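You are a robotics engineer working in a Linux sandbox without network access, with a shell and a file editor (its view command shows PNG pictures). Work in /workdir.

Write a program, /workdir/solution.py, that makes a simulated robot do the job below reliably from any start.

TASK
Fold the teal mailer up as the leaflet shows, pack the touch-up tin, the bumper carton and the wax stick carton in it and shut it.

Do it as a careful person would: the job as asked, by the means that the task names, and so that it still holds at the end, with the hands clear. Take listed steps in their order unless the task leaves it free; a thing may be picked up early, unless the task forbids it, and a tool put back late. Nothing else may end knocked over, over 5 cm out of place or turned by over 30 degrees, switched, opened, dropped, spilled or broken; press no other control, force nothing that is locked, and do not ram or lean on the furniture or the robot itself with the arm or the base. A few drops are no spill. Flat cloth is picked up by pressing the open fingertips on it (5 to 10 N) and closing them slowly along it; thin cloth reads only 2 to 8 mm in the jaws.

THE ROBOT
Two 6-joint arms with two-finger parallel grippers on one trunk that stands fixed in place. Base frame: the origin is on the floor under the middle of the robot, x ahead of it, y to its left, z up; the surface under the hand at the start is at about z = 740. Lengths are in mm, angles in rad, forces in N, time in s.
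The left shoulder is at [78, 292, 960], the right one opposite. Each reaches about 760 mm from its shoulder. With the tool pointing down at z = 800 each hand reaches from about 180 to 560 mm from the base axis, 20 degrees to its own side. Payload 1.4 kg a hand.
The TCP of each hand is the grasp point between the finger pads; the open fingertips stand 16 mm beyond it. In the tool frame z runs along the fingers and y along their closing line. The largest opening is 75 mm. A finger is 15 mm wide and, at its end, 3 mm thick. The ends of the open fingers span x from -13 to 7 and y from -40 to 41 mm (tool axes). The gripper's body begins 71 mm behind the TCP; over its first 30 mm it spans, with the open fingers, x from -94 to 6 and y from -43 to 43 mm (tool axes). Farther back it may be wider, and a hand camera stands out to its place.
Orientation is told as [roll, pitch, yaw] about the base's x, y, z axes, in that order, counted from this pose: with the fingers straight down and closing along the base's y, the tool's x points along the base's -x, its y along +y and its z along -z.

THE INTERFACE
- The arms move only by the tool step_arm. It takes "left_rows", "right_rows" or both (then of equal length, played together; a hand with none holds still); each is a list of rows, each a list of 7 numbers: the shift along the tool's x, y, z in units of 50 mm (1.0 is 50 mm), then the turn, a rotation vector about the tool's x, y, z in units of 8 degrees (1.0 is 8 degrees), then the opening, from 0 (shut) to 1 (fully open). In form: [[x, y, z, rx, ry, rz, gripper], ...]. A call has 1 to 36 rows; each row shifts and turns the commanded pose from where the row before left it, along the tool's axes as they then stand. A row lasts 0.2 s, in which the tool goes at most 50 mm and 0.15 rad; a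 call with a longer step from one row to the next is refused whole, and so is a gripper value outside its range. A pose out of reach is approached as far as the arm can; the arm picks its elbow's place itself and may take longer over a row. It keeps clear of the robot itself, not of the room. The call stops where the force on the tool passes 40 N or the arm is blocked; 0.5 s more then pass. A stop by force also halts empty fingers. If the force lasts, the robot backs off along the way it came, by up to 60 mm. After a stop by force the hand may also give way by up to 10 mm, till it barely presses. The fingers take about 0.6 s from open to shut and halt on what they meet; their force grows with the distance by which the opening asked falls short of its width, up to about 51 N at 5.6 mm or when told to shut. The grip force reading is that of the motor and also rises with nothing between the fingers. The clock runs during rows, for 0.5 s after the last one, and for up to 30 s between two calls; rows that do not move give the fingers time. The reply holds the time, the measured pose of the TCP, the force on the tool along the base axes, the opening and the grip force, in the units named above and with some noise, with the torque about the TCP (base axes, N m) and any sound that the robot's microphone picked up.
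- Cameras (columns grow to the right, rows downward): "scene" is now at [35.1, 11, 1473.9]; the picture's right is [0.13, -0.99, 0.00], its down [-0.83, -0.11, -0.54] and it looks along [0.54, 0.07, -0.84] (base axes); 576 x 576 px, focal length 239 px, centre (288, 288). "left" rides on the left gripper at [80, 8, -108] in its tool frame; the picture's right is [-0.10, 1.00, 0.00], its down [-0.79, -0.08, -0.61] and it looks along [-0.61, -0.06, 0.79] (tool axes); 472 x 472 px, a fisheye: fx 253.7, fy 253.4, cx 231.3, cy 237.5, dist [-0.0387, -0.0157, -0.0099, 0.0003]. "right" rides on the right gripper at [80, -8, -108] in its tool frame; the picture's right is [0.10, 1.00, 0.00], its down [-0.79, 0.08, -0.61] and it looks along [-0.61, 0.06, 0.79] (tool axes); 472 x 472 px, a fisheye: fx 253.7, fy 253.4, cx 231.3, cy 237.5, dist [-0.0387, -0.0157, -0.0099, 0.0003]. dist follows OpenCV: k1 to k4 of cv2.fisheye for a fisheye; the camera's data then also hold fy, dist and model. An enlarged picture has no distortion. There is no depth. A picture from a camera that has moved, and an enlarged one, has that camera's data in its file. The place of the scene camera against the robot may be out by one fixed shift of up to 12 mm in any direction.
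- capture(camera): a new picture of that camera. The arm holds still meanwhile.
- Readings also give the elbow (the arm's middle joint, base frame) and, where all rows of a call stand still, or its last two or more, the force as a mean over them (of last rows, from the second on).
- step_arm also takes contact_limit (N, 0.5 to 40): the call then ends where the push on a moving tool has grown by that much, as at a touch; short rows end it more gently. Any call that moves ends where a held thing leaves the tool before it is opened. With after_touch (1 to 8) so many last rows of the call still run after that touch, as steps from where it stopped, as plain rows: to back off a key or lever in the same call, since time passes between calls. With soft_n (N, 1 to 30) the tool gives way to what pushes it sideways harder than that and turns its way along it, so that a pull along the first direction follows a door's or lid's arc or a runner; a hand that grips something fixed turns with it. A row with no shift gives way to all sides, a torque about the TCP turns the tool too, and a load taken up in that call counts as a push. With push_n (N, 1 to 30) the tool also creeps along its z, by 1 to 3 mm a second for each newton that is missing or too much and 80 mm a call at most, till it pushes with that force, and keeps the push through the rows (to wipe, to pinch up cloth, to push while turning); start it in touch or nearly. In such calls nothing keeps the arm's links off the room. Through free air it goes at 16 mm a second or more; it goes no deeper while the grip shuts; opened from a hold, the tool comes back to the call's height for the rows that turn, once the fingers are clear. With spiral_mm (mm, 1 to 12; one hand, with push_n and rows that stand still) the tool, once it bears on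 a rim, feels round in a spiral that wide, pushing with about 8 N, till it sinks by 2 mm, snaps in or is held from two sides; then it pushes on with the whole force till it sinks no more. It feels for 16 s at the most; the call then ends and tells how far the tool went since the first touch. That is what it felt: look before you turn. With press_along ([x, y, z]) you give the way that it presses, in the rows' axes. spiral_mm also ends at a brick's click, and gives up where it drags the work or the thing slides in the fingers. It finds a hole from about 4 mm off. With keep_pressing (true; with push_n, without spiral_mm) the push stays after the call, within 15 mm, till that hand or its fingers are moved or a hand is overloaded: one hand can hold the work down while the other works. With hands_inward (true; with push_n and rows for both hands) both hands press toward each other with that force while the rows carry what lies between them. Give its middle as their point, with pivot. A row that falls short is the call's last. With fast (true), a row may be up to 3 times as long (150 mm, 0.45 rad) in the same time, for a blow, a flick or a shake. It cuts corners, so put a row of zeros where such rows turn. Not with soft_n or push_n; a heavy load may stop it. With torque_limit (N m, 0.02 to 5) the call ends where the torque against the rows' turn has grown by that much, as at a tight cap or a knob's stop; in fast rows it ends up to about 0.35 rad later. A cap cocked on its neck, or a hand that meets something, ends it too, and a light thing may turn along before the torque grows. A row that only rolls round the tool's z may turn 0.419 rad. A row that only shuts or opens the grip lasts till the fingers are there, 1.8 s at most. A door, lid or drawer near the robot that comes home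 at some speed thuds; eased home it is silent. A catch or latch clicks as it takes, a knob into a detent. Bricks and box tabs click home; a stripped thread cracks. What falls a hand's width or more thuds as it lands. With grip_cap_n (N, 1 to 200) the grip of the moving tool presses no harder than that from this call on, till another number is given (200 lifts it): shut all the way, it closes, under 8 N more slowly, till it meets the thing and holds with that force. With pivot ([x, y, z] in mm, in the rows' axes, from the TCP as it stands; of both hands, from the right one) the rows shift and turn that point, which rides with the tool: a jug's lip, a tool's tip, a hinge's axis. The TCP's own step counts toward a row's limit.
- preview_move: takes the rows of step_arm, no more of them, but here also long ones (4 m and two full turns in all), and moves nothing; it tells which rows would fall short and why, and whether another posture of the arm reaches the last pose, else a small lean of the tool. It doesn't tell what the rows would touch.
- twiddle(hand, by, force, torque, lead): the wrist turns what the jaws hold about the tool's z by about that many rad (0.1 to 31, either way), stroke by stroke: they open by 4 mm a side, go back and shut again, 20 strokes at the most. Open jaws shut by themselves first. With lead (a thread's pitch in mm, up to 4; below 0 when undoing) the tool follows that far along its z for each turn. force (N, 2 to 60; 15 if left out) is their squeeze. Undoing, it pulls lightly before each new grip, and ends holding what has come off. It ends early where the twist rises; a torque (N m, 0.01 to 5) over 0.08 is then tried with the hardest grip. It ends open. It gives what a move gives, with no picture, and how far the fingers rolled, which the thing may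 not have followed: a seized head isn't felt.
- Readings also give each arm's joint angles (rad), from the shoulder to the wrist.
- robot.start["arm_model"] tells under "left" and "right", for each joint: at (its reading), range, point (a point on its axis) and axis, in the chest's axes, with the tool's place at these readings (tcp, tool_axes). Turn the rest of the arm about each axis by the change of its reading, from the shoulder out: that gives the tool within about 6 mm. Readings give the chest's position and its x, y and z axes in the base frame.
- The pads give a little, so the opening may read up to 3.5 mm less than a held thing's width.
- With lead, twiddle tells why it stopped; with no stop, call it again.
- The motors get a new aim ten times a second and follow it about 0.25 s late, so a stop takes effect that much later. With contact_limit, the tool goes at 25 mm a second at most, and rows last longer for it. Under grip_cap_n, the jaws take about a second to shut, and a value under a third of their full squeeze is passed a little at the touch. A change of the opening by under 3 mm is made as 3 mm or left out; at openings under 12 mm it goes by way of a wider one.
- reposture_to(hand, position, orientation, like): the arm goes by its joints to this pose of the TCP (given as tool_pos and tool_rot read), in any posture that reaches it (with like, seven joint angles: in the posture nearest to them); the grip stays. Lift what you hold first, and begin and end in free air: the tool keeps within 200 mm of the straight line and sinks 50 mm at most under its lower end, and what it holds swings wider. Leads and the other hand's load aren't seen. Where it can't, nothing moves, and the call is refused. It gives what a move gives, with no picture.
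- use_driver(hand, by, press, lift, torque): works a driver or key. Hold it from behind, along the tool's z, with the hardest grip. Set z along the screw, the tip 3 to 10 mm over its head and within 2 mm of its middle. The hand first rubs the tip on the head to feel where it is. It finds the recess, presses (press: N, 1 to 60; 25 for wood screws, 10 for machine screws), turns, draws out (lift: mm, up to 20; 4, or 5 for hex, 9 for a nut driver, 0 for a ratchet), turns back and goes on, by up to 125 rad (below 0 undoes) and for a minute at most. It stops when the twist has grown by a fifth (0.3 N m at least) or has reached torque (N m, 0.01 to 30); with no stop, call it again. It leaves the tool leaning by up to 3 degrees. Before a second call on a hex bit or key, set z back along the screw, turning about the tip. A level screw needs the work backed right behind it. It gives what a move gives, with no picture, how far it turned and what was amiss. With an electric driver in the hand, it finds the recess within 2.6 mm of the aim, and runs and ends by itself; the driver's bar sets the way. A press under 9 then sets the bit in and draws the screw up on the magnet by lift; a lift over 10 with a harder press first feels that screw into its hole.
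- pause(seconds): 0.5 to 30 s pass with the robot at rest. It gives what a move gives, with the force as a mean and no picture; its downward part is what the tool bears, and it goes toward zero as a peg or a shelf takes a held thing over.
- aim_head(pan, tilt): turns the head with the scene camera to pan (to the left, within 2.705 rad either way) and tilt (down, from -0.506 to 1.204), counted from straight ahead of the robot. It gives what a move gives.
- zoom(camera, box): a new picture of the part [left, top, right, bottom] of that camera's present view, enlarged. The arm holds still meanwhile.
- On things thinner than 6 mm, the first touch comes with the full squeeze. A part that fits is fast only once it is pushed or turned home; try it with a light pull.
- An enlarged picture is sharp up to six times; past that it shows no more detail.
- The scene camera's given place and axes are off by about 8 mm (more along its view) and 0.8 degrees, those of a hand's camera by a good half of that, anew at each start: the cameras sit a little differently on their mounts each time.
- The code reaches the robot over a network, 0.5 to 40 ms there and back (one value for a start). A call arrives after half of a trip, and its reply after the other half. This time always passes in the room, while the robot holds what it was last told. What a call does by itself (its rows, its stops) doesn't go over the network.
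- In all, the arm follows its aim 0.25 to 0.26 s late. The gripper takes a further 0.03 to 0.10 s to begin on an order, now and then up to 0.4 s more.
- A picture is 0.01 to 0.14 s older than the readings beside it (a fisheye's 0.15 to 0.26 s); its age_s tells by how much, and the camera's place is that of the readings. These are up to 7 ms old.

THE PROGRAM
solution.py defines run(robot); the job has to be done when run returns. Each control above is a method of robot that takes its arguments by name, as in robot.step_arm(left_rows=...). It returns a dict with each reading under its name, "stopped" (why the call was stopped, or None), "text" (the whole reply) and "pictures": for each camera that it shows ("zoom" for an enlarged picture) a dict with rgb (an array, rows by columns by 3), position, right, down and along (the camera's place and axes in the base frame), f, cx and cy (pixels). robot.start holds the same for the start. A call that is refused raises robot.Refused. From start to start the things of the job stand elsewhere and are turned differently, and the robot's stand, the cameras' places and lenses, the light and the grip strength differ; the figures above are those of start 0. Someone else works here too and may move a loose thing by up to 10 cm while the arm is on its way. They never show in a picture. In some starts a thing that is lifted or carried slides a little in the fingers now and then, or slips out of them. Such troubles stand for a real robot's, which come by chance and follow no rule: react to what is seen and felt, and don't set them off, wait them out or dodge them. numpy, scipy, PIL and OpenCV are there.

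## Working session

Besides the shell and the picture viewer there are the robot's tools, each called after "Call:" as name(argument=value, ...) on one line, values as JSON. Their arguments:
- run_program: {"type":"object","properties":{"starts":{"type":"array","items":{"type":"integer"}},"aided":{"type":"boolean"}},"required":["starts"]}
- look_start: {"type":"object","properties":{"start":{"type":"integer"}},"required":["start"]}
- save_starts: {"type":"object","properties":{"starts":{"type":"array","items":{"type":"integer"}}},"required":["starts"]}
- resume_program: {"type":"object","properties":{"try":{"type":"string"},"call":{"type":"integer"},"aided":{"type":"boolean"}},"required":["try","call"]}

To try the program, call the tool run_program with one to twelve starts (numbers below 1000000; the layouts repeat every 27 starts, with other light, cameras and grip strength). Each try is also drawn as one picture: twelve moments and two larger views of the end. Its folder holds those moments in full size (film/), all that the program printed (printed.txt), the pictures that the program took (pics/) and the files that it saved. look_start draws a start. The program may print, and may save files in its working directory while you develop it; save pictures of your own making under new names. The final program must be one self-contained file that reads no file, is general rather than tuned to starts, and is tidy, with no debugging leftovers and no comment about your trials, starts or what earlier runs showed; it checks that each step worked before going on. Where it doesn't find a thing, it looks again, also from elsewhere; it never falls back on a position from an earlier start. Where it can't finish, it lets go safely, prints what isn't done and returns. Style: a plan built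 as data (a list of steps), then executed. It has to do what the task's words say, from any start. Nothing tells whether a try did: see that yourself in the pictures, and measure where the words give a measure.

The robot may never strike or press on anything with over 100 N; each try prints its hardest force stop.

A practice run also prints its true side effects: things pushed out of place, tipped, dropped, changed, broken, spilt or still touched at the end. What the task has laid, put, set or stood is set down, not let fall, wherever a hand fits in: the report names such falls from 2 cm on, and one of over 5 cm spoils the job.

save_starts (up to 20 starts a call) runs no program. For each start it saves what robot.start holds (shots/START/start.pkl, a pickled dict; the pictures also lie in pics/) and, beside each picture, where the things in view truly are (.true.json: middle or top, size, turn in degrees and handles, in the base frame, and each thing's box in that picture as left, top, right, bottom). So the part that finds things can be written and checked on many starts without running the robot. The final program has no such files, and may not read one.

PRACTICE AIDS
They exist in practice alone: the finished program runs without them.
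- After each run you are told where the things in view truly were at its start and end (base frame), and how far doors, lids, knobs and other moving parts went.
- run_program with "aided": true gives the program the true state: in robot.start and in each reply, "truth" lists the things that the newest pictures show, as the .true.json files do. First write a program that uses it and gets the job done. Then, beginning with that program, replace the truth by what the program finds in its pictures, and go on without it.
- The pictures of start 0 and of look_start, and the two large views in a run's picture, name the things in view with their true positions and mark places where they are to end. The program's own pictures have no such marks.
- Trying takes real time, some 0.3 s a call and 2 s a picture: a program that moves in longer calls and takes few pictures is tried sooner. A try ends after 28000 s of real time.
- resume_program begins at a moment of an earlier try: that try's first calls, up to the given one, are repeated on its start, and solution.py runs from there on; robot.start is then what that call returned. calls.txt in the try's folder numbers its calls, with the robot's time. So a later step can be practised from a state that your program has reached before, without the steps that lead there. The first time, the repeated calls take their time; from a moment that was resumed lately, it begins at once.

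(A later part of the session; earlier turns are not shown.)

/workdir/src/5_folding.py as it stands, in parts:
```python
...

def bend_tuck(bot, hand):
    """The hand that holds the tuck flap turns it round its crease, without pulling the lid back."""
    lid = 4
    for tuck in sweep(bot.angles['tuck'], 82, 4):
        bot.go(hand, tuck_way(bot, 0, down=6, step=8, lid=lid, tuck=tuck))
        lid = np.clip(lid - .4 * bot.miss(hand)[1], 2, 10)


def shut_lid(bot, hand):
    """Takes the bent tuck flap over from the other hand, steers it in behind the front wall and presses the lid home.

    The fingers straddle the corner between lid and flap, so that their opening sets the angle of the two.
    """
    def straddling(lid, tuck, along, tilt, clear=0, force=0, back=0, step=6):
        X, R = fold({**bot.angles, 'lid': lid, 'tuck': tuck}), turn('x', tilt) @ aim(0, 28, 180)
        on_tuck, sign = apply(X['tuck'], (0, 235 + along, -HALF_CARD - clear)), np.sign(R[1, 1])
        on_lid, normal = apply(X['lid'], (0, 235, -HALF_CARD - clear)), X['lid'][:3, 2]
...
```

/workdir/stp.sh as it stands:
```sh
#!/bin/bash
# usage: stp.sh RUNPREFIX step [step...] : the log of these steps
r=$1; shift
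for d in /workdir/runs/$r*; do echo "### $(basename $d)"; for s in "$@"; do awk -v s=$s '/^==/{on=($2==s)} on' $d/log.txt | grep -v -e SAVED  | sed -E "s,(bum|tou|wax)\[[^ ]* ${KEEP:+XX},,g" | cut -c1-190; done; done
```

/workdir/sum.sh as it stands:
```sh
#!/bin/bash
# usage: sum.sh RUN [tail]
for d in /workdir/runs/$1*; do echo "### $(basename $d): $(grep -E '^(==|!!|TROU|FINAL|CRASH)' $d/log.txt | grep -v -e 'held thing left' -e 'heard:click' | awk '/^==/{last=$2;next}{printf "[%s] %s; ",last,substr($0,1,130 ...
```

Call:
run_program(starts=[36,37,38,39,40,41,42,43], aided=true)

```text
start 36: the program ran to its end; ended at 1180 s after 675 calls; force stops 0; side effects: none; picture: runs/103_start36/film.png
truly, at the start (base frame, mm): teal mailer middle [257.0, 43.0, 741.0], turned -77.0 degrees; touch-up tin middle [395.0, 390.0, 751.0], turned 66.0 degrees; teal mailer inside top [261.0, 44.0, 743.0], turned -77.0 degrees; bumper carton middle [407.0, -277.0, 750.0], turned -168.0 degrees; wax stick carton middle [563.0, -113.0, 749.0], turned -24.0 degrees; teal mailer left back ear middle [315.0, 186.0, 741.0], turned to 0.0 degrees (shut 90.0, open 0.0); teal mailer back wall middle [346.0, 64.0, 741.0], turned to -0.0 degrees (shut 90.0, open 0.0); teal mailer left outer wall middle [225.0, 177.0, 741.0], turned to -0.0 degrees (shut 90.0, open 0.0); teal mailer right wall top middle [297.0, -128.0, 741.0], turned to 0.0 degrees (shut 90.0, open 0.0); teal mailer right outer wall middle [289.0, -91.0, 741.0], turned to -0.0 degrees (shut 90.0, open 0.0); teal mailer right inner wall middle [306.0, -164.0, 741.0], turned to 0.0 degrees (shut 90.0, open 0.0); teal mailer left lid wing middle [405.0, 199.0, 741.0], turned to 0.0 degrees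 (shut 90.0, open 0.0); teal mailer left wall top middle [216.0, 214.0, 741.0], turned to 0.0 degrees (shut 90.0, open 0.0); teal mailer lid middle [433.0, 85.0, 741.0], turned to -0.0 degrees (shut 90.0, open 0.0); teal mailer right back ear middle [373.0, -58.0, 741.0], turned to 0.0 degrees (shut 90.0, open 0.0); teal mailer right front ear middle [199.0, -99.0, 741.0], turned to -0.0 degrees (shut 90.0, open 0.0)
truly, at the end (base frame, mm): teal mailer middle [455.0, -5.0, 741.0], turned -95.0 degrees; touch-up tin middle [471.0, 47.0, 754.0], turned 42.0 degrees; teal mailer inside top [459.0, -5.0, 743.0], turned -95.0 degrees; bumper carton middle [457.0, -15.0, 753.0], turned 173.0 degrees; wax stick carton middle [447.0, -67.0, 752.0], turned -4.0 degrees; teal mailer right wall top middle [447.0, -104.0, 811.0], turned to 80.6 degrees (shut 90.0, open 0.0); teal mailer right lid wing middle [453.0, -93.0, 844.0], turned to 98.7 degrees (shut 90.0, open 0.0); teal mailer left wall top middle [464.0, 95.0, 811.0], turned to 81.0 degrees (shut 90.0, open 0.0); teal mailer left lid wing middle [468.0, 84.0, 844.0], turned to 96.0 degrees (shut 90.0, open 0.0); teal mailer right outer wall middle [446.0, -108.0, 776.0], turned to 89.7 degrees (shut 90.0, open 0.0); teal mailer right inner wall middle [447.0, -101.0, 778.0], turned to 98.7 degrees (shut 90.0, open 0.0); teal mailer left outer wall middle [464.0, 99.0, 776.0], turned to 89.7 degrees (shut 90.0, open 0.0)
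truly, parts that move: teal mailer left back ear turns from 90 (shut) to 0 (open) degrees: 0 at the start, -77.3 to 154.8 on the way, 89.5 at the end; teal mailer back wall turns from 90 (shut) to 0 (open) degrees: -0 at the start, -0 to 162.1 on the way, 90.9 at the end; teal mailer left outer wall turns from 90 (shut) to 0 (open) degrees: -0 at the start, -3.4 to 90.5 on the way, 89.7 at the end; teal mailer right wall top turns from 90 (shut) to 0 (open) degrees: 0 at the start, -1.1 to 99.5 on the way, 80.6 at the end; teal mailer right outer wall turns from 90 (shut) to 0 (open) degrees: -0 at the start, -0.3 to 90.5 on the way, 89.7 at the end; teal mailer right inner wall turns from 90 (shut) to 0 (open) degrees: 0 at the start, 0 to 110.1 on the way, 98.7 at the end; teal mailer left lid wing turns from 90 (shut) to 0 (open) degrees: 0 at the start, -0.5 to 167.6 on the way, 96 at the end; teal mailer left wall top turns from 90 (shut) to 0 (open) degrees: 0 at the start, -0.8 to 98.6 on the way, 81 at the end
Trouble in the step "fold the left front ear in": a hand was held up.
Trouble in the step "fold the left front ear in": a hand was held up.
Trouble in the step "shut the lid": the mailer is not as expected.
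Trouble in the step "shut the lid": the mailer is not to be seen.
Trouble in the step "shut the lid": the mailer is not to be seen.
Trouble in the step "shut the lid": the mailer is not to be seen.

start 37: the program ran to its end; ended at 1008 s after 557 calls; force stops 0; side effects: none; picture: runs/103_start37/film.png
truly, at the start (base frame, mm): teal mailer middle [319.0, 81.0, 741.0], turned -74.0 degrees; touch-up tin middle [418.0, 450.0, 751.0], turned 75.0 degrees; teal mailer inside top [323.0, 82.0, 743.0], turned -74.0 degrees; bumper carton middle [340.0, -258.0, 750.0], turned -55.0 degrees; wax stick carton middle [598.0, -184.0, 749.0], turned -23.0 degrees; teal mailer left back ear middle [371.0, 226.0, 741.0], turned to 0.0 degrees (shut 90.0, open 0.0); teal mailer back wall middle [407.0, 106.0, 741.0], turned to -0.0 degrees (shut 90.0, open 0.0); teal mailer left outer wall middle [282.0, 214.0, 741.0], turned to -0.0 degrees (shut 90.0, open 0.0); teal mailer left wall top middle [271.0, 251.0, 741.0], turned to 0.0 degrees (shut 90.0, open 0.0); teal mailer left lid wing middle [461.0, 243.0, 741.0], turned to 0.0 degrees (shut 90.0, open 0.0); teal mailer lid middle [493.0, 130.0, 741.0], turned to -0.0 degrees (shut 90.0, open 0.0); teal mailer right wall top middle [366.0, -88.0, 741.0], turned to 0.0 degrees (shut 90.0, open 0.0); teal mailer right inner wall middle [376.0, -124.0, 741.0], turned to 0.0 degrees (shut 90.0, open 0.0); teal mailer right front ear middle [266.0, -63.0, 741.0], turned to -0.0 degrees (shut 90.0, open 0.0); teal mailer left inner wall middle [261.0, 286.0, 741.0], turned to 0.0 degrees (shut 90.0, open 0.0); teal mailer right outer wall middle [356.0, -52.0, 741.0], turned to -0.0 degrees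 (shut 90.0, open 0.0)
truly, at the end (base frame, mm): teal mailer middle [395.0, -5.0, 741.0], turned -90.0 degrees; touch-up tin middle [395.0, 46.0, 754.0], turned 51.0 degrees; teal mailer inside top [399.0, -5.0, 743.0], turned -90.0 degrees; bumper carton middle [399.0, -16.0, 753.0], turned 1.0 degrees; wax stick carton middle [394.0, -73.0, 752.0], turned 1.0 degrees; teal mailer right wall top middle [396.0, -106.0, 811.0], turned to 80.9 degrees (shut 90.0, open 0.0); teal mailer left wall top middle [395.0, 95.0, 811.0], turned to 80.5 degrees (shut 90.0, open 0.0); teal mailer right front ear middle [364.0, -106.0, 775.0], turned to 89.5 degrees (shut 90.0, open 0.0); teal mailer left front ear middle [363.0, 95.0, 775.0], turned to 89.5 degrees (shut 90.0, open 0.0); teal mailer right outer wall middle [396.0, -109.0, 776.0], turned to 89.7 degrees (shut 90.0, open 0.0); teal mailer left outer wall middle [395.0, 98.0, 776.0], turned to 89.7 degrees (shut 90.0, open 0.0); teal mailer right inner wall middle [396.0, -102.0, 778.0], turned to 98.5 degrees (shut 90.0, open 0.0); teal mailer left inner wall middle [395.0, 91.0, 778.0], turned to 98.9 degrees (shut 90.0, open 0.0); teal mailer right lid wing middle [397.0, -94.0, 783.0], turned to 96.9 degrees (shut 90.0, open 0.0); teal mailer left lid wing middle [397.0, 83.0, 783.0], turned to 98.8 degrees (shut 90.0, open 0.0)
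truly, parts that move: teal mailer left back ear turns from 90 (shut) to 0 (open) degrees: 0 at the start, -76.9 to 154.7 on the way, 89.5 at the end; teal mailer back wall turns from 90 (shut) to 0 (open) degrees: -0 at the start, -0 to 162 on the way, 90.9 at the end; teal mailer left outer wall turns from 90 (shut) to 0 (open) degrees: -0 at the start, -3 to 90.4 on the way, 89.7 at the end; teal mailer left wall top turns from 90 (shut) to 0 (open) degrees: 0 at the start, -0.9 to 98.7 on the way, 80.5 at the end; teal mailer left lid wing turns from 90 (shut) to 0 (open) degrees: 0 at the start, 0 to 172 on the way, 98.8 at the end; teal mailer lid turns from 90 (shut) to 0 (open) degrees: -0 at the start, -4.9 to 91.5 on the way, 91.5 at the end; teal mailer right wall top turns from 90 (shut) to 0 (open) degrees: 0 at the start, -1 to 99.2 on the way, 80.9 at the end; teal mailer right inner wall turns from 90 (shut) to 0 (open) degrees: 0 at the start, -0.1 to 109.8 on the way, 98.5 at the end

start 38: the program ran to its end; ended at 1008 s after 563 calls; force stops 0; side effects: none; picture: runs/103_start38/film.png
truly, at the start (base frame, mm): teal mailer middle [264.0, 10.0, 741.0], turned -65.0 degrees; touch-up tin middle [365.0, 314.0, 751.0], turned 30.0 degrees; teal mailer inside top [267.0, 12.0, 743.0], turned -65.0 degrees; bumper carton middle [282.0, -309.0, 750.0], turned -162.0 degrees; wax stick carton middle [519.0, -268.0, 749.0], turned 126.0 degrees; teal mailer left back ear middle [292.0, 161.0, 741.0], turned to 0.0 degrees (shut 90.0, open 0.0); teal mailer back wall middle [346.0, 49.0, 741.0], turned to -0.0 degrees (shut 90.0, open 0.0); teal mailer left lid wing middle [377.0, 193.0, 741.0], turned to 0.0 degrees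 (shut 90.0, open 0.0); teal mailer left outer wall middle [205.0, 135.0, 741.0], turned to -0.0 degrees (shut 90.0, open 0.0); teal mailer lid middle [427.0, 87.0, 741.0], turned to -0.0 degrees (shut 90.0, open 0.0); teal mailer left wall top middle [189.0, 169.0, 741.0], turned to 0.0 degrees (shut 90.0, open 0.0); teal mailer right wall top middle [338.0, -149.0, 741.0], turned to 0.0 degrees (shut 90.0, open 0.0); teal mailer right outer wall middle [322.0, -115.0, 741.0], turned to -0.0 degrees (shut 90.0, open 0.0); teal mailer right inner wall middle [354.0, -183.0, 741.0], turned to 0.0 degrees (shut 90.0, open 0.0); teal mailer right front ear middle [236.0, -141.0, 741.0], turned to -0.0 degrees (shut 90.0, open 0.0); teal mailer left inner wall middle [173.0, 203.0, 741.0], turned to 0.0 degrees (shut 90.0, open 0.0)
truly, at the end (base frame, mm): teal mailer middle [383.0, -9.0, 741.0], turned -88.0 degrees; touch-up tin middle [387.0, 44.0, 754.0], turned 30.0 degrees; teal mailer inside top [387.0, -9.0, 743.0], turned -88.0 degrees; bumper carton middle [393.0, -20.0, 753.0], turned -177.0 degrees; wax stick carton middle [386.0, -73.0, 752.0], turned -177.0 degrees; teal mailer right wall top middle [386.0, -109.0, 811.0], turned to 80.4 degrees (shut 90.0, open 0.0); teal mailer left wall top middle [380.0, 91.0, 811.0], turned to 80.8 degrees (shut 90.0, open 0.0); teal mailer right outer wall middle [387.0, -112.0, 776.0], turned to 89.7 degrees (shut 90.0, open 0.0); teal mailer left front ear middle [348.0, 90.0, 775.0], turned to 89.5 degrees (shut 90.0, open 0.0); teal mailer right inner wall middle [386.0, -105.0, 778.0], turned to 98.9 degrees (shut 90.0, open 0.0); teal mailer right lid wing middle [388.0, -99.0, 783.0], turned to 94.3 degrees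 (shut 90.0, open 0.0); teal mailer left outer wall middle [379.0, 95.0, 776.0], turned to 89.7 degrees (shut 90.0, open 0.0); teal mailer left inner wall middle [380.0, 88.0, 778.0], turned to 98.5 degrees (shut 90.0, open 0.0); teal mailer left lid wing middle [382.0, 82.0, 783.0], turned to 92.0 degrees (shut 90.0, open 0.0)
truly, parts that move: teal mailer left back ear turns from 90 (shut) to 0 (open) degrees: 0 at the start, -76 to 153.6 on the way, 89.5 at the end; teal mailer back wall turns from 90 (shut) to 0 (open) degrees: -0 at the start, -0 to 161.7 on the way, 90.9 at the end; teal mailer left lid wing turns from 90 (shut) to 0 (open) degrees: 0 at the start, -0.1 to 167.2 on the way, 92 at the end; teal mailer left outer wall turns from 90 (shut) to 0 (open) degrees: -0 at the start, -2.7 to 90.4 on the way, 89.7 at the end; teal mailer lid turns from 90 (shut) to 0 (open) degrees: -0 at the start, -6.5 to 91.5 on the way, 91.5 at the end; teal mailer left wall top turns from 90 (shut) to 0 (open) degrees: 0 at the start, -0.8 to 99.3 on the way, 80.8 at the end; teal mailer right wall top turns from 90 (shut) to 0 (open) degrees: 0 at the start, -1.7 to 98.7 on the way, 80.4 at the end; teal mailer right outer wall turns from 90 (shut) to 0 (open) degrees: -0 at the start, -0.4 to 90.4 on the way, 89.7 at the end

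start 39: the program ran to its end; ended at 1084 s after 605 calls; force stops 0; side effects: none; picture: runs/103_start39/film.png
truly, at the start (base frame, mm): teal mailer middle [433.0, 77.0, 741.0], turned -55.0 degrees; touch-up tin middle [694.0, 330.0, 751.0], turned -61.0 degrees; teal mailer inside top [436.0, 79.0, 743.0], turned -55.0 degrees; bumper carton middle [468.0, -335.0, 750.0], turned 161.0 degrees; wax stick carton middle [651.0, -54.0, 749.0], turned -43.0 degrees; teal mailer left front ear middle [288.0, 127.0, 741.0], turned to -0.0 degrees (shut 90.0, open 0.0); teal mailer left outer wall middle [353.0, 189.0, 741.0], turned to -0.0 degrees (shut 90.0, open 0.0); teal mailer left wall top middle [331.0, 220.0, 741.0], turned to 0.0 degrees (shut 90.0, open 0.0); teal mailer left inner wall middle [310.0, 251.0, 741.0], turned to 0.0 degrees (shut 90.0, open 0.0); teal mailer front wall middle [359.0, 24.0, 741.0], turned to 0.0 degrees (shut 90.0, open 0.0); teal mailer left back ear middle [434.0, 230.0, 741.0], turned to 0.0 degrees (shut 90.0, open 0.0); teal mailer back wall middle [507.0, 129.0, 741.0], turned to -0.0 degrees (shut 90.0, open 0.0); teal mailer left lid wing middle [512.0, 277.0, 741.0], turned to 0.0 degrees (shut 90.0, open 0.0); teal mailer right front ear middle [432.0, -77.0, 741.0], turned to -0.0 degrees (shut 90.0, open 0.0); teal mailer lid middle [580.0, 181.0, 741.0], turned to -0.0 degrees (shut 90.0, open 0.0); teal mailer right outer wall middle [513.0, -36.0, 741.0], turned to -0.0 degrees (shut 90.0, open 0.0)
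truly, at the end (base frame, mm): teal mailer middle [377.0, -8.0, 741.0], turned -88.0 degrees; touch-up tin middle [380.0, 43.0, 754.0], turned -62.0 degrees; teal mailer inside top [381.0, -8.0, 743.0], turned -88.0 degrees; bumper carton middle [381.0, -22.0, 753.0], turned -179.0 degrees; wax stick carton middle [373.0, -75.0, 752.0], turned 2.0 degrees; teal mailer right wall top middle [380.0, -108.0, 811.0], turned to 80.6 degrees (shut 90.0, open 0.0); teal mailer left wall top middle [374.0, 92.0, 811.0], turned to 80.8 degrees (shut 90.0, open 0.0); teal mailer right outer wall middle [381.0, -112.0, 776.0], turned to 89.7 degrees (shut 90.0, open 0.0); teal mailer right inner wall middle [380.0, -104.0, 778.0], turned to 98.7 degrees (shut 90.0, open 0.0); teal mailer right lid wing middle [380.0, -99.0, 786.0], turned to 93.0 degrees (shut 90.0, open 0.0); teal mailer left outer wall middle [374.0, 95.0, 776.0], turned to 89.7 degrees (shut 90.0, open 0.0); teal mailer left inner wall middle [374.0, 88.0, 778.0], turned to 98.5 degrees (shut 90.0, open 0.0); teal mailer left lid wing middle [375.0, 82.0, 786.0], turned to 94.5 degrees (shut 90.0, open 0.0)
truly, parts that move: teal mailer left front ear turns from 90 (shut) to 0 (open) degrees: -0 at the start, -77.8 to 157.8 on the way, 89.5 at the end; teal mailer left outer wall turns from 90 (shut) to 0 (open) degrees: -0 at the start, -3.3 to 90.4 on the way, 89.7 at the end; teal mailer left wall top turns from 90 (shut) to 0 (open) degrees: 0 at the start, -1.1 to 98 on the way, 80.8 at the end; teal mailer left inner wall turns from 90 (shut) to 0 (open) degrees: 0 at the start, 0 to 110.9 on the way, 98.5 at the end; teal mailer front wall turns from 90 (shut) to 0 (open) degrees: 0 at the start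, 0 to 162.5 on the way, 89.4 at the end; teal mailer left back ear turns from 90 (shut) to 0 (open) degrees: 0 at the start, -78.1 to 152 on the way, 89.5 at the end; teal mailer back wall turns from 90 (shut) to 0 (open) degrees: -0 at the start, -0.1 to 162.3 on the way, 90.9 at the end; teal mailer left lid wing turns from 90 (shut) to 0 (open) degrees: 0 at the start, 0 to 165 on the way, 94.5 at the end

start 40: the program ran to its end; ended at 1066 s after 577 calls; force stops 0; side effects: none; picture: runs/103_start40/film.png
truly, at the start (base frame, mm): teal mailer middle [371.0, 111.0, 741.0], turned -67.0 degrees; touch-up tin middle [508.0, 403.0, 751.0], turned 65.0 degrees; teal mailer inside top [375.0, 112.0, 743.0], turned -67.0 degrees; bumper carton middle [557.0, -189.0, 750.0], turned -136.0 degrees; wax stick carton middle [659.0, -190.0, 749.0], turned -174.0 degrees; teal mailer left outer wall middle [318.0, 238.0, 741.0], turned to -0.0 degrees (shut 90.0, open 0.0); teal mailer left wall top middle [303.0, 273.0, 741.0], turned to 0.0 degrees (shut 90.0, open 0.0); teal mailer left back ear middle [405.0, 261.0, 741.0], turned to 0.0 degrees (shut 90.0, open 0.0); teal mailer left front ear middle [240.0, 191.0, 741.0], turned to -0.0 degrees (shut 90.0, open 0.0); teal mailer left inner wall middle [288.0, 307.0, 741.0], turned to 0.0 degrees (shut 90.0, open 0.0); teal mailer back wall middle [455.0, 146.0, 741.0], turned to -0.0 degrees (shut 90.0, open 0.0); teal mailer front wall middle [287.0, 75.0, 741.0], turned to 0.0 degrees (shut 90.0, open 0.0); teal mailer left lid wing middle [492.0, 289.0, 741.0], turned to 0.0 degrees (shut 90.0, open 0.0); teal mailer lid middle [537.0, 181.0, 741.0], turned to -0.0 degrees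 (shut 90.0, open 0.0); teal mailer right outer wall middle [425.0, -17.0, 741.0], turned to -0.0 degrees (shut 90.0, open 0.0); teal mailer right back ear middle [502.0, 30.0, 741.0], turned to 0.0 degrees (shut 90.0, open 0.0)
truly, at the end (base frame, mm): teal mailer middle [367.0, -172.0, 741.0], turned -117.0 degrees; touch-up tin middle [415.0, -137.0, 754.0], turned 8.0 degrees; teal mailer inside top [371.0, -174.0, 743.0], turned -117.0 degrees; bumper carton middle [369.0, -185.0, 753.0], turned 152.0 degrees; wax stick carton middle [338.0, -233.0, 752.0], turned 153.0 degrees; teal mailer right lid wing middle [339.0, -259.0, 854.0], turned to 94.5 degrees (shut 90.0, open 0.0); teal mailer right wall top middle [322.0, -262.0, 811.0], turned to 81.2 degrees (shut 90.0, open 0.0); teal mailer right outer wall middle [321.0, -265.0, 776.0], turned to 89.7 degrees (shut 90.0, open 0.0); teal mailer right inner wall middle [324.0, -258.0, 778.0], turned to 98.1 degrees (shut 90.0, open 0.0); teal mailer tuck flap middle [357.0, -167.0, 909.0], turned to 78.8 degrees (shut 90.0, open 0.0); teal mailer lid middle [401.0, -189.0, 862.0], turned to 19.3 degrees (shut 90.0, open 0.0); teal mailer front wall middle [316.0, -147.0, 776.0], turned to 89.6 degrees (shut 90.0, open 0.0); teal mailer back wall middle [418.0, -197.0, 776.0], turned to 90.3 degrees (shut 90.0, open 0.0); teal mailer left lid wing middle [420.0, -98.0, 854.0], turned to 94.6 degrees (shut 90.0, open 0.0); teal mailer left wall top middle [412.0, -82.0, 811.0], turned to 81.4 degrees (shut 90.0, open 0.0); teal mailer left inner wall middle [410.0, -86.0, 778.0], turned to 97.9 degrees (shut 90.0, open 0.0)
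truly, parts that move: teal mailer left outer wall turns from 90 (shut) to 0 (open) degrees: -0 at the start, -3.1 to 90.4 on the way, 89.7 at the end; teal mailer left wall top turns from 90 (shut) to 0 (open) degrees: 0 at the start, -1.2 to 99 on the way, 81.4 at the end; teal mailer left back ear turns from 90 (shut) to 0 (open) degrees: 0 at the start, -78 to 153.4 on the way, 89.5 at the end; teal mailer left front ear turns from 90 (shut) to 0 (open) degrees: -0 at the start, -77.8 to 157.9 on the way, 89.5 at the end; teal mailer left inner wall turns from 90 (shut) to 0 (open) degrees: 0 at the start, 0 to 107.2 on the way, 97.9 at the end; teal mailer back wall turns from 90 (shut) to 0 (open) degrees: -0 at the start, -0 to 162.3 on the way, 90.3 at the end; teal mailer front wall turns from 90 (shut) to 0 (open) degrees: 0 at the start, 0 to 162.5 on the way, 89.6 at the end; teal mailer left lid wing turns from 90 (shut) to 0 (open) degrees: 0 at the start, -0.1 to 166 on the way, 94.6 at the end
Trouble in the step "shut the lid": the mailer is not as expected.
Trouble in the step "shut the lid": the mailer is not as expected.
Trouble in the step "shut the lid": a hand was held up.
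Trouble in the step "shut the lid": a hand was held up.

start 41: the program ran to its end; ended at 1007 s after 552 calls; force stops 0; side effects: none; picture: runs/103_start41/film.png
truly, at the start (base frame, mm): teal mailer middle [449.0, -102.0, 741.0], turned -111.0 degrees; touch-up tin middle [422.0, 200.0, 751.0], turned 8.0 degrees; teal mailer inside top [453.0, -103.0, 743.0], turned -111.0 degrees; bumper carton middle [680.0, -373.0, 750.0], turned -11.0 degrees; wax stick carton middle [492.0, -407.0, 749.0], turned 117.0 degrees; teal mailer left front ear middle [411.0, 47.0, 741.0], turned to -0.0 degrees (shut 90.0, open 0.0); teal mailer front wall middle [365.0, -69.0, 741.0], turned to 0.0 degrees (shut 90.0, open 0.0); teal mailer left outer wall middle [499.0, 27.0, 741.0], turned to -0.0 degrees (shut 90.0, open 0.0); teal mailer left wall top middle [512.0, 63.0, 741.0], turned to 0.0 degrees (shut 90.0, open 0.0); teal mailer right front ear middle [321.0, -186.0, 741.0], turned to -0.0 degrees (shut 90.0, open 0.0); teal mailer left inner wall middle [526.0, 97.0, 741.0], turned to 0.0 degrees (shut 90.0, open 0.0); teal mailer right outer wall middle [400.0, -230.0, 741.0], turned to -0.0 degrees (shut 90.0, open 0.0); teal mailer right inner wall middle [373.0, -300.0, 741.0], turned to 0.0 degrees (shut 90.0, open 0.0); teal mailer left back ear middle [578.0, -17.0, 741.0], turned to 0.0 degrees (shut 90.0, open 0.0); teal mailer back wall middle [535.0, -134.0, 741.0], turned to -0.0 degrees (shut 90.0, open 0.0); teal mailer right wall top middle [386.0, -266.0, 741.0], turned to 0.0 degrees (shut 90.0, open 0.0)
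truly, at the end (base frame, mm): teal mailer middle [386.0, -11.0, 741.0], turned -91.0 degrees; touch-up tin middle [392.0, 44.0, 754.0], turned 24.0 degrees; teal mailer inside top [390.0, -11.0, 743.0], turned -91.0 degrees; bumper carton middle [386.0, -24.0, 753.0], turned 0.0 degrees; wax stick carton middle [381.0, -76.0, 752.0], turned 179.0 degrees; teal mailer right wall top middle [384.0, -111.0, 811.0], turned to 81.0 degrees (shut 90.0, open 0.0); teal mailer right front ear middle [352.0, -110.0, 775.0], turned to 89.5 degrees (shut 90.0, open 0.0); teal mailer right outer wall middle [384.0, -114.0, 776.0], turned to 89.7 degrees (shut 90.0, open 0.0); teal mailer right inner wall middle [384.0, -107.0, 778.0], turned to 98.4 degrees (shut 90.0, open 0.0); teal mailer left wall top middle [388.0, 90.0, 811.0], turned to 81.2 degrees (shut 90.0, open 0.0); teal mailer left front ear middle [356.0, 90.0, 775.0], turned to 89.5 degrees (shut 90.0, open 0.0); teal mailer right lid wing middle [386.0, -100.0, 783.0], turned to 95.6 degrees (shut 90.0, open 0.0); teal mailer left outer wall middle [388.0, 93.0, 776.0], turned to 89.7 degrees (shut 90.0, open 0.0); teal mailer left inner wall middle [387.0, 86.0, 778.0], turned to 98.2 degrees (shut 90.0, open 0.0); teal mailer left lid wing middle [389.0, 78.0, 783.0], turned to 96.8 degrees (shut 90.0, open 0.0)
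truly, parts that move: teal mailer left front ear turns from 90 (shut) to 0 (open) degrees: -0 at the start, -77.4 to 159.6 on the way, 89.5 at the end; teal mailer front wall turns from 90 (shut) to 0 (open) degrees: 0 at the start, 0 to 162.5 on the way, 89.4 at the end; teal mailer left outer wall turns from 90 (shut) to 0 (open) degrees: -0 at the start, -2.8 to 90.4 on the way, 89.7 at the end; teal mailer left wall top turns from 90 (shut) to 0 (open) degrees: 0 at the start, -1.1 to 99.3 on the way, 81.2 at the end; teal mailer right front ear turns from 90 (shut) to 0 (open) degrees: -0 at the start, -77.4 to 158.4 on the way, 89.5 at the end; teal mailer left inner wall turns from 90 (shut) to 0 (open) degrees: 0 at the start, 0 to 107.8 on the way, 98.2 at the end; teal mailer right outer wall turns from 90 (shut) to 0 (open) degrees: -0 at the start, -0.4 to 90.4 on the way, 89.7 at the end; teal mailer right inner wall turns from 90 (shut) to 0 (open) degrees: 0 at the start, 0 to 110.3 on the way, 98.4 at the end

start 42: the program ran to its end; ended at 1027 s after 557 calls; force stops 0; side effects: none; picture: runs/103_start42/film.png
truly, at the start (base frame, mm): teal mailer middle [389.0, -37.0, 741.0], turned -123.0 degrees; touch-up tin middle [487.0, 276.0, 751.0], turned 172.0 degrees; teal mailer inside top [392.0, -39.0, 743.0], turned -123.0 degrees; bumper carton middle [357.0, -299.0, 750.0], turned -69.0 degrees; wax stick carton middle [556.0, -313.0, 749.0], turned 72.0 degrees; teal mailer right back ear middle [396.0, -191.0, 741.0], turned to 0.0 degrees (shut 90.0, open 0.0); teal mailer right outer wall middle [314.0, -153.0, 741.0], turned to -0.0 degrees (shut 90.0, open 0.0); teal mailer right wall top middle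 [293.0, -184.0, 741.0], turned to 0.0 degrees (shut 90.0, open 0.0); teal mailer right inner wall middle [273.0, -216.0, 741.0], turned to 0.0 degrees (shut 90.0, open 0.0); teal mailer front wall middle [313.0, 13.0, 741.0], turned to 0.0 degrees (shut 90.0, open 0.0); teal mailer right lid wing middle [476.0, -234.0, 741.0], turned to 0.0 degrees (shut 90.0, open 0.0); teal mailer right front ear middle [245.0, -93.0, 741.0], turned to -0.0 degrees (shut 90.0, open 0.0); teal mailer back wall middle [465.0, -87.0, 741.0], turned to -0.0 degrees (shut 90.0, open 0.0); teal mailer left front ear middle [382.0, 117.0, 741.0], turned to -0.0 degrees (shut 90.0, open 0.0); teal mailer lid middle [540.0, -135.0, 741.0], turned to -0.0 degrees (shut 90.0, open 0.0); teal mailer left outer wall middle [464.0, 79.0, 741.0], turned to -0.0 degrees (shut 90.0, open 0.0)
truly, at the end (base frame, mm): teal mailer middle [399.0, -7.0, 741.0], turned -89.0 degrees; touch-up tin middle [400.0, 47.0, 754.0], turned 178.0 degrees; teal mailer inside top [403.0, -7.0, 743.0], turned -89.0 degrees; bumper carton middle [401.0, -20.0, 753.0], turned 1.0 degrees; wax stick carton middle [395.0, -73.0, 752.0], turned 3.0 degrees; teal mailer right wall top middle [401.0, -107.0, 811.0], turned to 80.9 degrees (shut 90.0, open 0.0); teal mailer right front ear middle [369.0, -108.0, 775.0], turned to 89.5 degrees (shut 90.0, open 0.0); teal mailer left wall top middle [398.0, 93.0, 811.0], turned to 80.8 degrees (shut 90.0, open 0.0); teal mailer left front ear middle [367.0, 93.0, 775.0], turned to 89.5 degrees (shut 90.0, open 0.0); teal mailer right outer wall middle [401.0, -111.0, 776.0], turned to 89.7 degrees (shut 90.0, open 0.0); teal mailer right inner wall middle [400.0, -104.0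, 778.0], turned to 98.4 degrees (shut 90.0, open 0.0); teal mailer left outer wall middle [398.0, 96.0, 776.0], turned to 89.7 degrees (shut 90.0, open 0.0); teal mailer right lid wing middle [402.0, -97.0, 783.0], turned to 94.7 degrees (shut 90.0, open 0.0); teal mailer left inner wall middle [398.0, 89.0, 778.0], turned to 98.5 degrees (shut 90.0, open 0.0); teal mailer left lid wing middle [400.0, 81.0, 783.0], turned to 98.2 degrees (shut 90.0, open 0.0)
truly, parts that move: teal mailer right back ear turns from 90 (shut) to 0 (open) degrees: 0 at the start, -77.1 to 163.5 on the way, 89.5 at the end; teal mailer right outer wall turns from 90 (shut) to 0 (open) degrees: -0 at the start, -0.1 to 90.5 on the way, 89.7 at the end; teal mailer right wall top turns from 90 (shut) to 0 (open) degrees: 0 at the start, -1.2 to 99.3 on the way, 80.9 at the end; teal mailer right inner wall turns from 90 (shut) to 0 (open) degrees: 0 at the start, 0 to 107.2 on the way, 98.4 at the end; teal mailer front wall turns from 90 (shut) to 0 (open) degrees: 0 at the start, 0 to 162.5 on the way, 89.4 at the end; teal mailer right lid wing turns from 90 (shut) to 0 (open) degrees: 0 at the start, -23 to 165 on the way, 94.7 at the end; teal mailer right front ear turns from 90 (shut) to 0 (open) degrees: -0 at the start, -77.7 to 161.7 on the way, 89.5 at the end; teal mailer back wall turns from 90 (shut) to 0 (open) degrees: -0 at the start, -0 to 162 on the way, 90.9 at the end

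start 43: the program ran to its end; ended at 1026 s after 563 calls; force stops 0; side effects: none; picture: runs/103_start43/film.png
truly, at the start (base frame, mm): teal mailer middle [328.0, -144.0, 741.0], turned -65.0 degrees; touch-up tin middle [466.0, 159.0, 751.0], turned -12.0 degrees; teal mailer inside top [332.0, -143.0, 743.0], turned -65.0 degrees; bumper carton middle [490.0, -431.0, 750.0], turned -93.0 degrees; wax stick carton middle [641.0, -254.0, 749.0], turned 66.0 degrees; teal mailer left wall top middle [253.0, 15.0, 741.0], turned to 0.0 degrees (shut 90.0, open 0.0); teal mailer left inner wall middle [237.0, 48.0, 741.0], turned to 0.0 degrees (shut 90.0, open 0.0); teal mailer left outer wall middle [269.0, -19.0, 741.0], turned to -0.0 degrees (shut 90.0, open 0.0); teal mailer left back ear middle [356.0, 7.0, 741.0], turned to 0.0 degrees (shut 90.0, open 0.0); teal mailer left front ear middle [194.0, -70.0, 741.0], turned to -0.0 degrees (shut 90.0, open 0.0); teal mailer left lid wing middle [441.0, 39.0, 741.0], turned to 0.0 degrees (shut 90.0, open 0.0); teal mailer right front ear middle [301.0, -296.0, 741.0], turned to -0.0 degrees (shut 90.0, open 0.0); teal mailer back wall middle [411.0, -105.0, 741.0], turned to -0.0 degrees (shut 90.0, open 0.0); teal mailer front wall middle [246.0, -183.0, 741.0], turned to 0.0 degrees (shut 90.0, open 0.0); teal mailer right outer wall middle [387.0, -269.0, 741.0], turned to -0.0 degrees (shut 90.0, open 0.0); teal mailer right wall top middle [404.0, -303.0, 741.0], turned to 0.0 degrees (shut 90.0, open 0.0)
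truly, at the end (base frame, mm): teal mailer middle [399.0, -1.0, 741.0], turned -95.0 degrees; touch-up tin middle [411.0, 54.0, 754.0], turned 4.0 degrees; teal mailer inside top [403.0, -1.0, 743.0], turned -95.0 degrees; bumper carton middle [405.0, -13.0, 753.0], turned -4.0 degrees; wax stick carton middle [393.0, -68.0, 752.0], turned -5.0 degrees; teal mailer left front ear middle [375.0, 102.0, 775.0], turned to 89.5 degrees (shut 90.0, open 0.0); teal mailer left wall top middle [407.0, 99.0, 811.0], turned to 80.7 degrees (shut 90.0, open 0.0); teal mailer right wall top middle [391.0, -101.0, 811.0], turned to 81.0 degrees (shut 90.0, open 0.0); teal mailer right front ear middle [360.0, -98.0, 775.0], turned to 89.5 degrees (shut 90.0, open 0.0); teal mailer left outer wall middle [407.0, 103.0, 776.0], turned to 89.7 degrees (shut 90.0, open 0.0); teal mailer left inner wall middle [407.0, 95.0, 778.0], turned to 98.7 degrees (shut 90.0, open 0.0); teal mailer right outer wall middle [391.0, -104.0, 776.0], turned to 89.7 degrees (shut 90.0, open 0.0); teal mailer left lid wing middle [408.0, 88.0, 783.0], turned to 95.9 degrees (shut 90.0, open 0.0); teal mailer right inner wall middle [391.0, -97.0, 778.0], turned to 98.3 degrees (shut 90.0, open 0.0); teal mailer right lid wing middle [394.0, -90.0, 783.0], turned to 95.6 degrees (shut 90.0, open 0.0)
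truly, parts that move: teal mailer left wall top turns from 90 (shut) to 0 (open) degrees: 0 at the start, -1.1 to 98.7 on the way, 80.7 at the end; teal mailer left inner wall turns from 90 (shut) to 0 (open) degrees: 0 at the start, 0 to 109.7 on the way, 98.7 at the end; teal mailer left outer wall turns from 90 (shut) to 0 (open) degrees: -0 at the start, -3.1 to 90.4 on the way, 89.7 at the end; teal mailer left back ear turns from 90 (shut) to 0 (open) degrees: 0 at the start, -78.4 to 156.7 on the way, 89.5 at the end; teal mailer left front ear turns from 90 (shut) to 0 (open) degrees: -0 at the start, -77.9 to 161.1 on the way, 89.5 at the end; teal mailer left lid wing turns from 90 (shut) to 0 (open) degrees: 0 at the start, -0.1 to 167.5 on the way, 95.9 at the end; teal mailer right front ear turns from 90 (shut) to 0 (open) degrees: -0 at the start, -77.9 to 161 on the way, 89.5 at the end; teal mailer back wall turns from 90 (shut) to 0 (open) degrees: -0 at the start, -0 to 162.4 on the way, 90.9 at the end
```

```bash
cd /workdir; ./sum.sh 103; ./tops.sh 103
```

```text
### 103_start36: [12] !! 276  left hand out of reach, approached as far as the arm can:row 11 (row 11: the arm would meet the robot's body; short by 18.; [12] TROUBLE 12 a hand was held up; [12] !! 299  left hand out of reach, approached as far as the arm can:row 8 (row 8: the arm would meet the robot's body; short by 29.0 ; [12] TROUBLE 12 a hand was held up; [27] TROUBLE 27 the mailer is not as expected; [27] FINAL UNDONE shut the lid lid~10 lt=81 lw=96 lid=30 rt=81 rw=99 tuck=13; last: 27
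### 103_start37: [27] FINAL ok lid~90 lt=80 lw=99 lid=92 rt=81 rw=97 tuck=88; last: 27
### 103_start38: [27] FINAL ok lid~90 lt=81 lw=92 lid=92 rt=80 rw=94 tuck=88; last: 27
### 103_start39: [27] FINAL ok lid~87 lt=81 lw=94 lid=88 rt=81 rw=93 tuck=91; last: 27
### 103_start40: [27] TROUBLE 27 the mailer is not as expected; [27] TROUBLE 27 the mailer is not as expected; [27] !! 556  left hand out of reach, approached as far as the arm can:row 31 (row 31: the arm would meet the other arm; short by 3.0 mm; [27] TROUBLE 27 a hand was held up; [27] !! 558  left hand out of reach, approached as far as the arm can:row 1 (row 1: the arm would meet the other arm; short by 3.0 mm a; [27] !! 571  left hand out of reach, approached as far as the arm can:row 31 (row 31: the arm would meet the robot's body; short by 3.0; [27] TROUBLE 27 a hand was held up; [27] !! 573  left hand out of reach, approached as far as the arm can:row 2 (row 2: the arm would meet the other arm; short by 8.0 mm a; [27] !! 574  the left forearm leant on something, up to 23 N:; [27] FINAL UNDONE shut the lid lid~66 lt=81 lw=95 lid=19 rt=81 rw=94 tuck=79; last: 27
### 103_start41: [27] FINAL ok lid~91 lt=81 lw=97 lid=92 rt=81 rw=96 tuck=88; last: 27
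### 103_start42: [27] FINAL ok lid~90 lt=81 lw=98 lid=92 rt=81 rw=95 tuck=88; last: 27
### 103_start43: [27] FINAL ok lid~89 lt=81 lw=96 lid=92 rt=81 rw=96 tuck=88; last: 27
103_start36 l pre 29 (106,87)7/16 (93,82)25/23 (81,74)72/24 (79,60)98/31 (78,55)98/40 (72,47)98/41 (69,35)98/49 max 98 108 .cc
103_start36 r pre 34 (107,82)4/19 (92,84)34/25 (83,73)68/31 (82,59)98/31 (81,53)98/45 (75,44)98/46 (68,33)98/48 max 100 110 ..cc
103_start37 l pre 43 (104,89)7/25 (92,84)20/37 (83,74)63/37 (81,59)95/36 (79,52)99/44 (73,44)99/44 (69,34)99/50 max 99 110 .cc
103_start37 r pre 33 (106,83)3/18 (95,83)36/24 (83,74)71/29 (81,59)98/35 (80,53)98/44 (75,45)98/48 (67,35)98/46 max 98 110 cc.
103_start38 l pre 35 (105,85)8/19 (91,85)31/25 (84,74)68/30 (81,60)98/33 (80,54)98/44 (74,46)98/45 (66,36)98/45 max 99 110 .cc
103_start38 r pre 39 (105,86)4/22 (92,84)32/29 (83,75)66/34 (81,58)91/47 (81,51)97/50 (74,45)97/48 (67,37)97/48 max 99 110 .cc
103_start39 l pre 32 (105,85)5/18 (91,85)28/24 (82,75)65/30 (81,60)98/32 (80,53)98/45 (73,45)98/45 (68,34)98/50 max 98 111 .cc
103_start39 r pre 45 (106,84)8/27 (90,84)28/32 (82,75)53/42 (81,60)89/41 (79,52)98/48 (73,43)98/48 (66,33)98/48 max 99 110 .cc
103_start40 l pre 40 (106,86)8/23 (92,82)33/34 (83,73)65/35 (82,60)94/38 (81,53)98/47 (74,45)98/47 (67,35)98/47 max 98 107 .cc
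103_start40 r pre 35 (106,87)4/20 (95,84)31/23 (82,76)64/31 (83,56)96/47 (79,50)99/48 (74,45)98/46 (66,37)98/45 max 99 107 .cc
103_start41 l pre 42 (105,88)8/25 (92,83)20/36 (83,73)61/38 (81,58)95/37 (79,52)99/41 (73,46)99/41 (66,36)99/42 max 99 108 cc.
103_start41 r pre 40 (105,86)7/24 (91,83)26/33 (83,74)57/38 (82,60)93/36 (79,52)99/44 (73,45)99/44 (67,34)98/47 max 100 110 .cc
103_start42 l pre 43 (104,89)8/25 (93,83)22/38 (83,73)60/40 (82,59)92/39 (80,51)96/50 (73,42)98/46 (66,33)98/47 max 98 109 .cc
103_start42 r pre 29 (105,86)4/16 (93,84)40/19 (83,73)78/25 (82,60)98/36 (80,54)98/44 (74,45)98/45 (67,35)98/47 max 99 107 cc.
103_start43 l pre 34 (105,85)4/20 (93,81)32/26 (83,74)72/29 (81,60)98/33 (80,54)98/46 (74,46)98/46 (68,36)98/48 max 98 110 ..cc
103_start43 r pre 45 (104,86)6/26 (92,83)29/38 (83,73)63/42 (81,59)92/41 (79,52)99/45 (74,43)98/47 (67,35)98/46 max 99 110 .cc
```

```bash
cd /workdir && for s in 36 40 39; do ./stp.sh 103_start$s 26 27 | awk '/RECOVER/{exit}1' | grep -v -e withdraw -e let_go | sed 's/shut_lid//; s/bend_tuck//' | cut -c1-110; done
```

```text
### 103_start36
== 26 bend the tuck flap
[611] :4 lid=10 m[410,1]-91 tuck=9 | l [53,32,177] e[3,-15,-13] g2
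[612] :4 lid=14 tuck=32 | l [53,21,175] e[3,-11,-11] g2
[613] :4 lid=44 m[447,-8]-93 tuck=19 | l [48,11,147] e[-2,-18,-36] g2
[614] :4 back=91 lid=55 m[466,1]-94t4 tuck=20 | l [47,15,142] e[-3,-14,-37] g2
== 27 shut the lid
[615] :18 m[466,2]-94t5 | r [-3,-7,223] e[-3,-1,-1] g75
[616] see r :20 40 0.19 REJECTED [0. 0. 0.] back:89/91 lid:10/55 tuck:82/20
[617] see r :20 24 0.12 REJECTED [0. 0. 0.] back:89/91 lid:10/55 tuck:82/20
TROUBLE 27 the mailer is not as expected
### 103_start40
== 26 bend the tuck flap
[488] :4 lid=7 m[397,4]-90 tuck=13 | l [52,39,189] e[2,-12,-2] g2
[489] :4 lid=9 tuck=37 | l [52,31,186] e[2,-7,-1] g2
[490] :4 lid=7 m[397,3]-89 tuck=63 | l [51,31,182] e[1,-2,-1] g2
[491] :4 tuck=78 | l [51,30,180] e[1,-2,1] g2
== 27 shut the lid
[492] :18 back=90 m[398,3]-89 | r [-2,-4,224] e[-2,-1,-1] g75
[493] see r :20 165 0.76  [ 2.2  0.  -0.4] back:90/90 lid:7/7 tuck:77/78
[495] :22 | r [0,-2,190] e[0,0,-1] g51
[496] :23  | r [-1,-1,186] e[-1,3,3] g46
[497] :24  | l [50,30,181] e[0,-1,1] g20
[499] :26 | l [229,-32,188] e[-1,-2,-2] g20
[500] see r :28 157 0.96  [ 0.7 -0.2 -0.8] back:91/90 lid:7/7 tuck:77/79
[501] :33 lid=9 tuck=95 | r [-1,-4,172] e[-1,4,-2] g47
[502] :33 tuck=108 | r [-1,-3,161] e[-1,6,-2] g47
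[503] :33 back=91 lid=12 tuck=114 | r [-3,-9,151] e[-3,-1,-3] g46
[504] :33 m[397,4]-89 tuck=126 | r [-4,-2,144] e[-4,2,-1] g41
[505] see r :34 159 0.85  [-0.6 -0.9  0.5] back:91/91 lid:11/12 tuck:123/126
[506] :41 m[394,5]-89 tuck=132 | r [-8,-11,132] e[-8,14,11] g45
[507] :41 lid=14 m[389,5]-90 tuck=134 | r [-10,-17,119] e[-10,17,16] g48
[508] :41 lid=22 | r [-12,-19,102] e[-12,20,17] g48
[509] :41 lid=26 | r [-13,-20,95] e[-13,22,20] g48
!! 510 stopped in row 3 (right hand): the held thing left the tool
[511] :41 lid=30 m[384,6]-90 tuck=136 | r [-14,-24,89] e[-14,21,20] g46
[512] :41 | r [-14,-25,88] e[-14,23,21] g47
[513] :44 lid=21 m[362,5]-89 tuck=87 | r [-8,0,110] e[-8,15,14] g70
[514] :46 lid=14 | r [-8,5,110] e[-8,23,22] g70
[515] :46 back=90 lid=20 m[362,5]-89t3 | r [-11,9,110] e[-11,28,32] g70
[516] :46 lid=28 m[363,6]-89t10 | r [-12,15,109] e[-12,34,38] g70
[517] :46 lid=36 m[365,6]-89t16 | r [-11,20,106] e[-11,39,39] g70
[519] :48 lid=13 m[335,-6]-91 tuck=73 | r [2,-20,130] e[2,1,-1] g70
[520] :50 lid=11 m[369,-164]-132t11 rt=81 tuck=58 | r [228,-29,189] e[-2,1,-1] g70
[522] :52 lid=26 m[367,-145]-123 tuck=112 | r [170,-51,122] e[0,9,12] g70
[523] see r :53 3 0.01 REJECTED [0. 0. 0.] back:91/91 lid:90/26 tuck:88/112
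[524] see r :53 16 0.05 REJECTED [0. 0. 0.] back:91/91 lid:90/26 tuck:88/112
TROUBLE 27 the mailer is not as expected
### 103_start39
== 26 bend the tuck flap
[566] :4 lid=9 m[398,-1]-89 tuck=11 | l [55,32,183] e[5,-12,-7] g2
[567] :4 lid=12 m[399,-1]-89 tuck=34 | l [55,24,181] e[5,-7,-6] g2
[568] :4 lid=11 m[400,-3]-89 tuck=60 | l [53,26,179] e[3,0,-3] g2
[569] :4 lid=10 m[400,-4]-89 tuck=74 | l [52,27,179] e[2,1,1] g2
== 27 shut the lid
[570] :18 back=91 | r [1,-12,219] e[1,-2,-4] g75
[571] see r :20 151 0.73  [-0.9 -0.4 -1.2] back:91/91 lid:10/10 tuck:74/74
[573] :22  | r [0,-9,189] e[0,0,-1] g50
[574] :23 m[400,-4]-88 | r [-1,-8,185] e[-1,2,3] g46
[575] :24 tuck=76 | l [53,24,180] e[3,0,1] g20
[576] :26 m[400,-3]-89 | l [231,-30,189] e[1,0,-1] g20
[577] see r :28 238 0.76  [ 2.6  0.3 -0.5] back:91/91 lid:10/10 tuck:74/75
[578] :33 lid=12 tuck=84 | r [-2,-12,174] e[-2,2,2] g49
[579] :33 tuck=94 | r [-3,-12,166] e[-3,3,5] g49
[580] :33 tuck=120 | r [-5,-7,145] e[-5,5,-6] g46
[581] :33 m[399,-3]-89 tuck=128 | r [-6,-4,139] e[-6,4,-3] g42
[582] see r :34 190 0.61  [0.7 1.5 0.9] back:91/91 lid:11/13 tuck:125/128
[583] :41 lid=16 tuck=130 | r [-6,-10,131] e[-6,15,9] g46
[584] :41 lid=29 tuck=131 | r [-7,-20,115] e[-7,14,12] g46
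[585] :41 lid=41 tuck=132 | r [-7,-27,98] e[-7,12,13] g46
[586] :41 lid=46 | r [-8,-29,89] e[-8,13,14] g47
[587] :41 lid=51 m[399,-2]-89 | r [-8,-30,83] e[-8,16,15] g47
[588] :41 m[398,-2]-89 | r [-9,-31,82] e[-9,17,16] g47
[589] :44 lid=73 m[378,-8]-88 tuck=103 | r [1,-19,88] e[1,-4,-8] g70
[590] :46 front=90 lid=84 m[377,-8]-88 tuck=96 | r [2,-22,78] e[2,-5,-10] g70
[591] :46 lid=91 tuck=88 | r [0,-24,71] e[0,-5,-7] g70
[592] :46  | r [1,-24,70] e[1,-5,0] g69
[593] :46  | r [1,-24,70] e[1,-4,2] g69
[595] :48 lid=88 tuck=91 | r [1,-26,125] e[1,-5,-5] g70
[596] :50  | r [234,-32,188] e[4,-2,-2] g70
[598] :52  | r [172,-62,109] e[2,-2,-1] g70
[599] see r :53 297 0.72  [-6.3 22.8  1.8] back:92/91 lid:87/88 tuck:90/91
FINAL ok lid~87 lt=81 lw=94 lid=88 rt=81 rw=93 tuck=91
```

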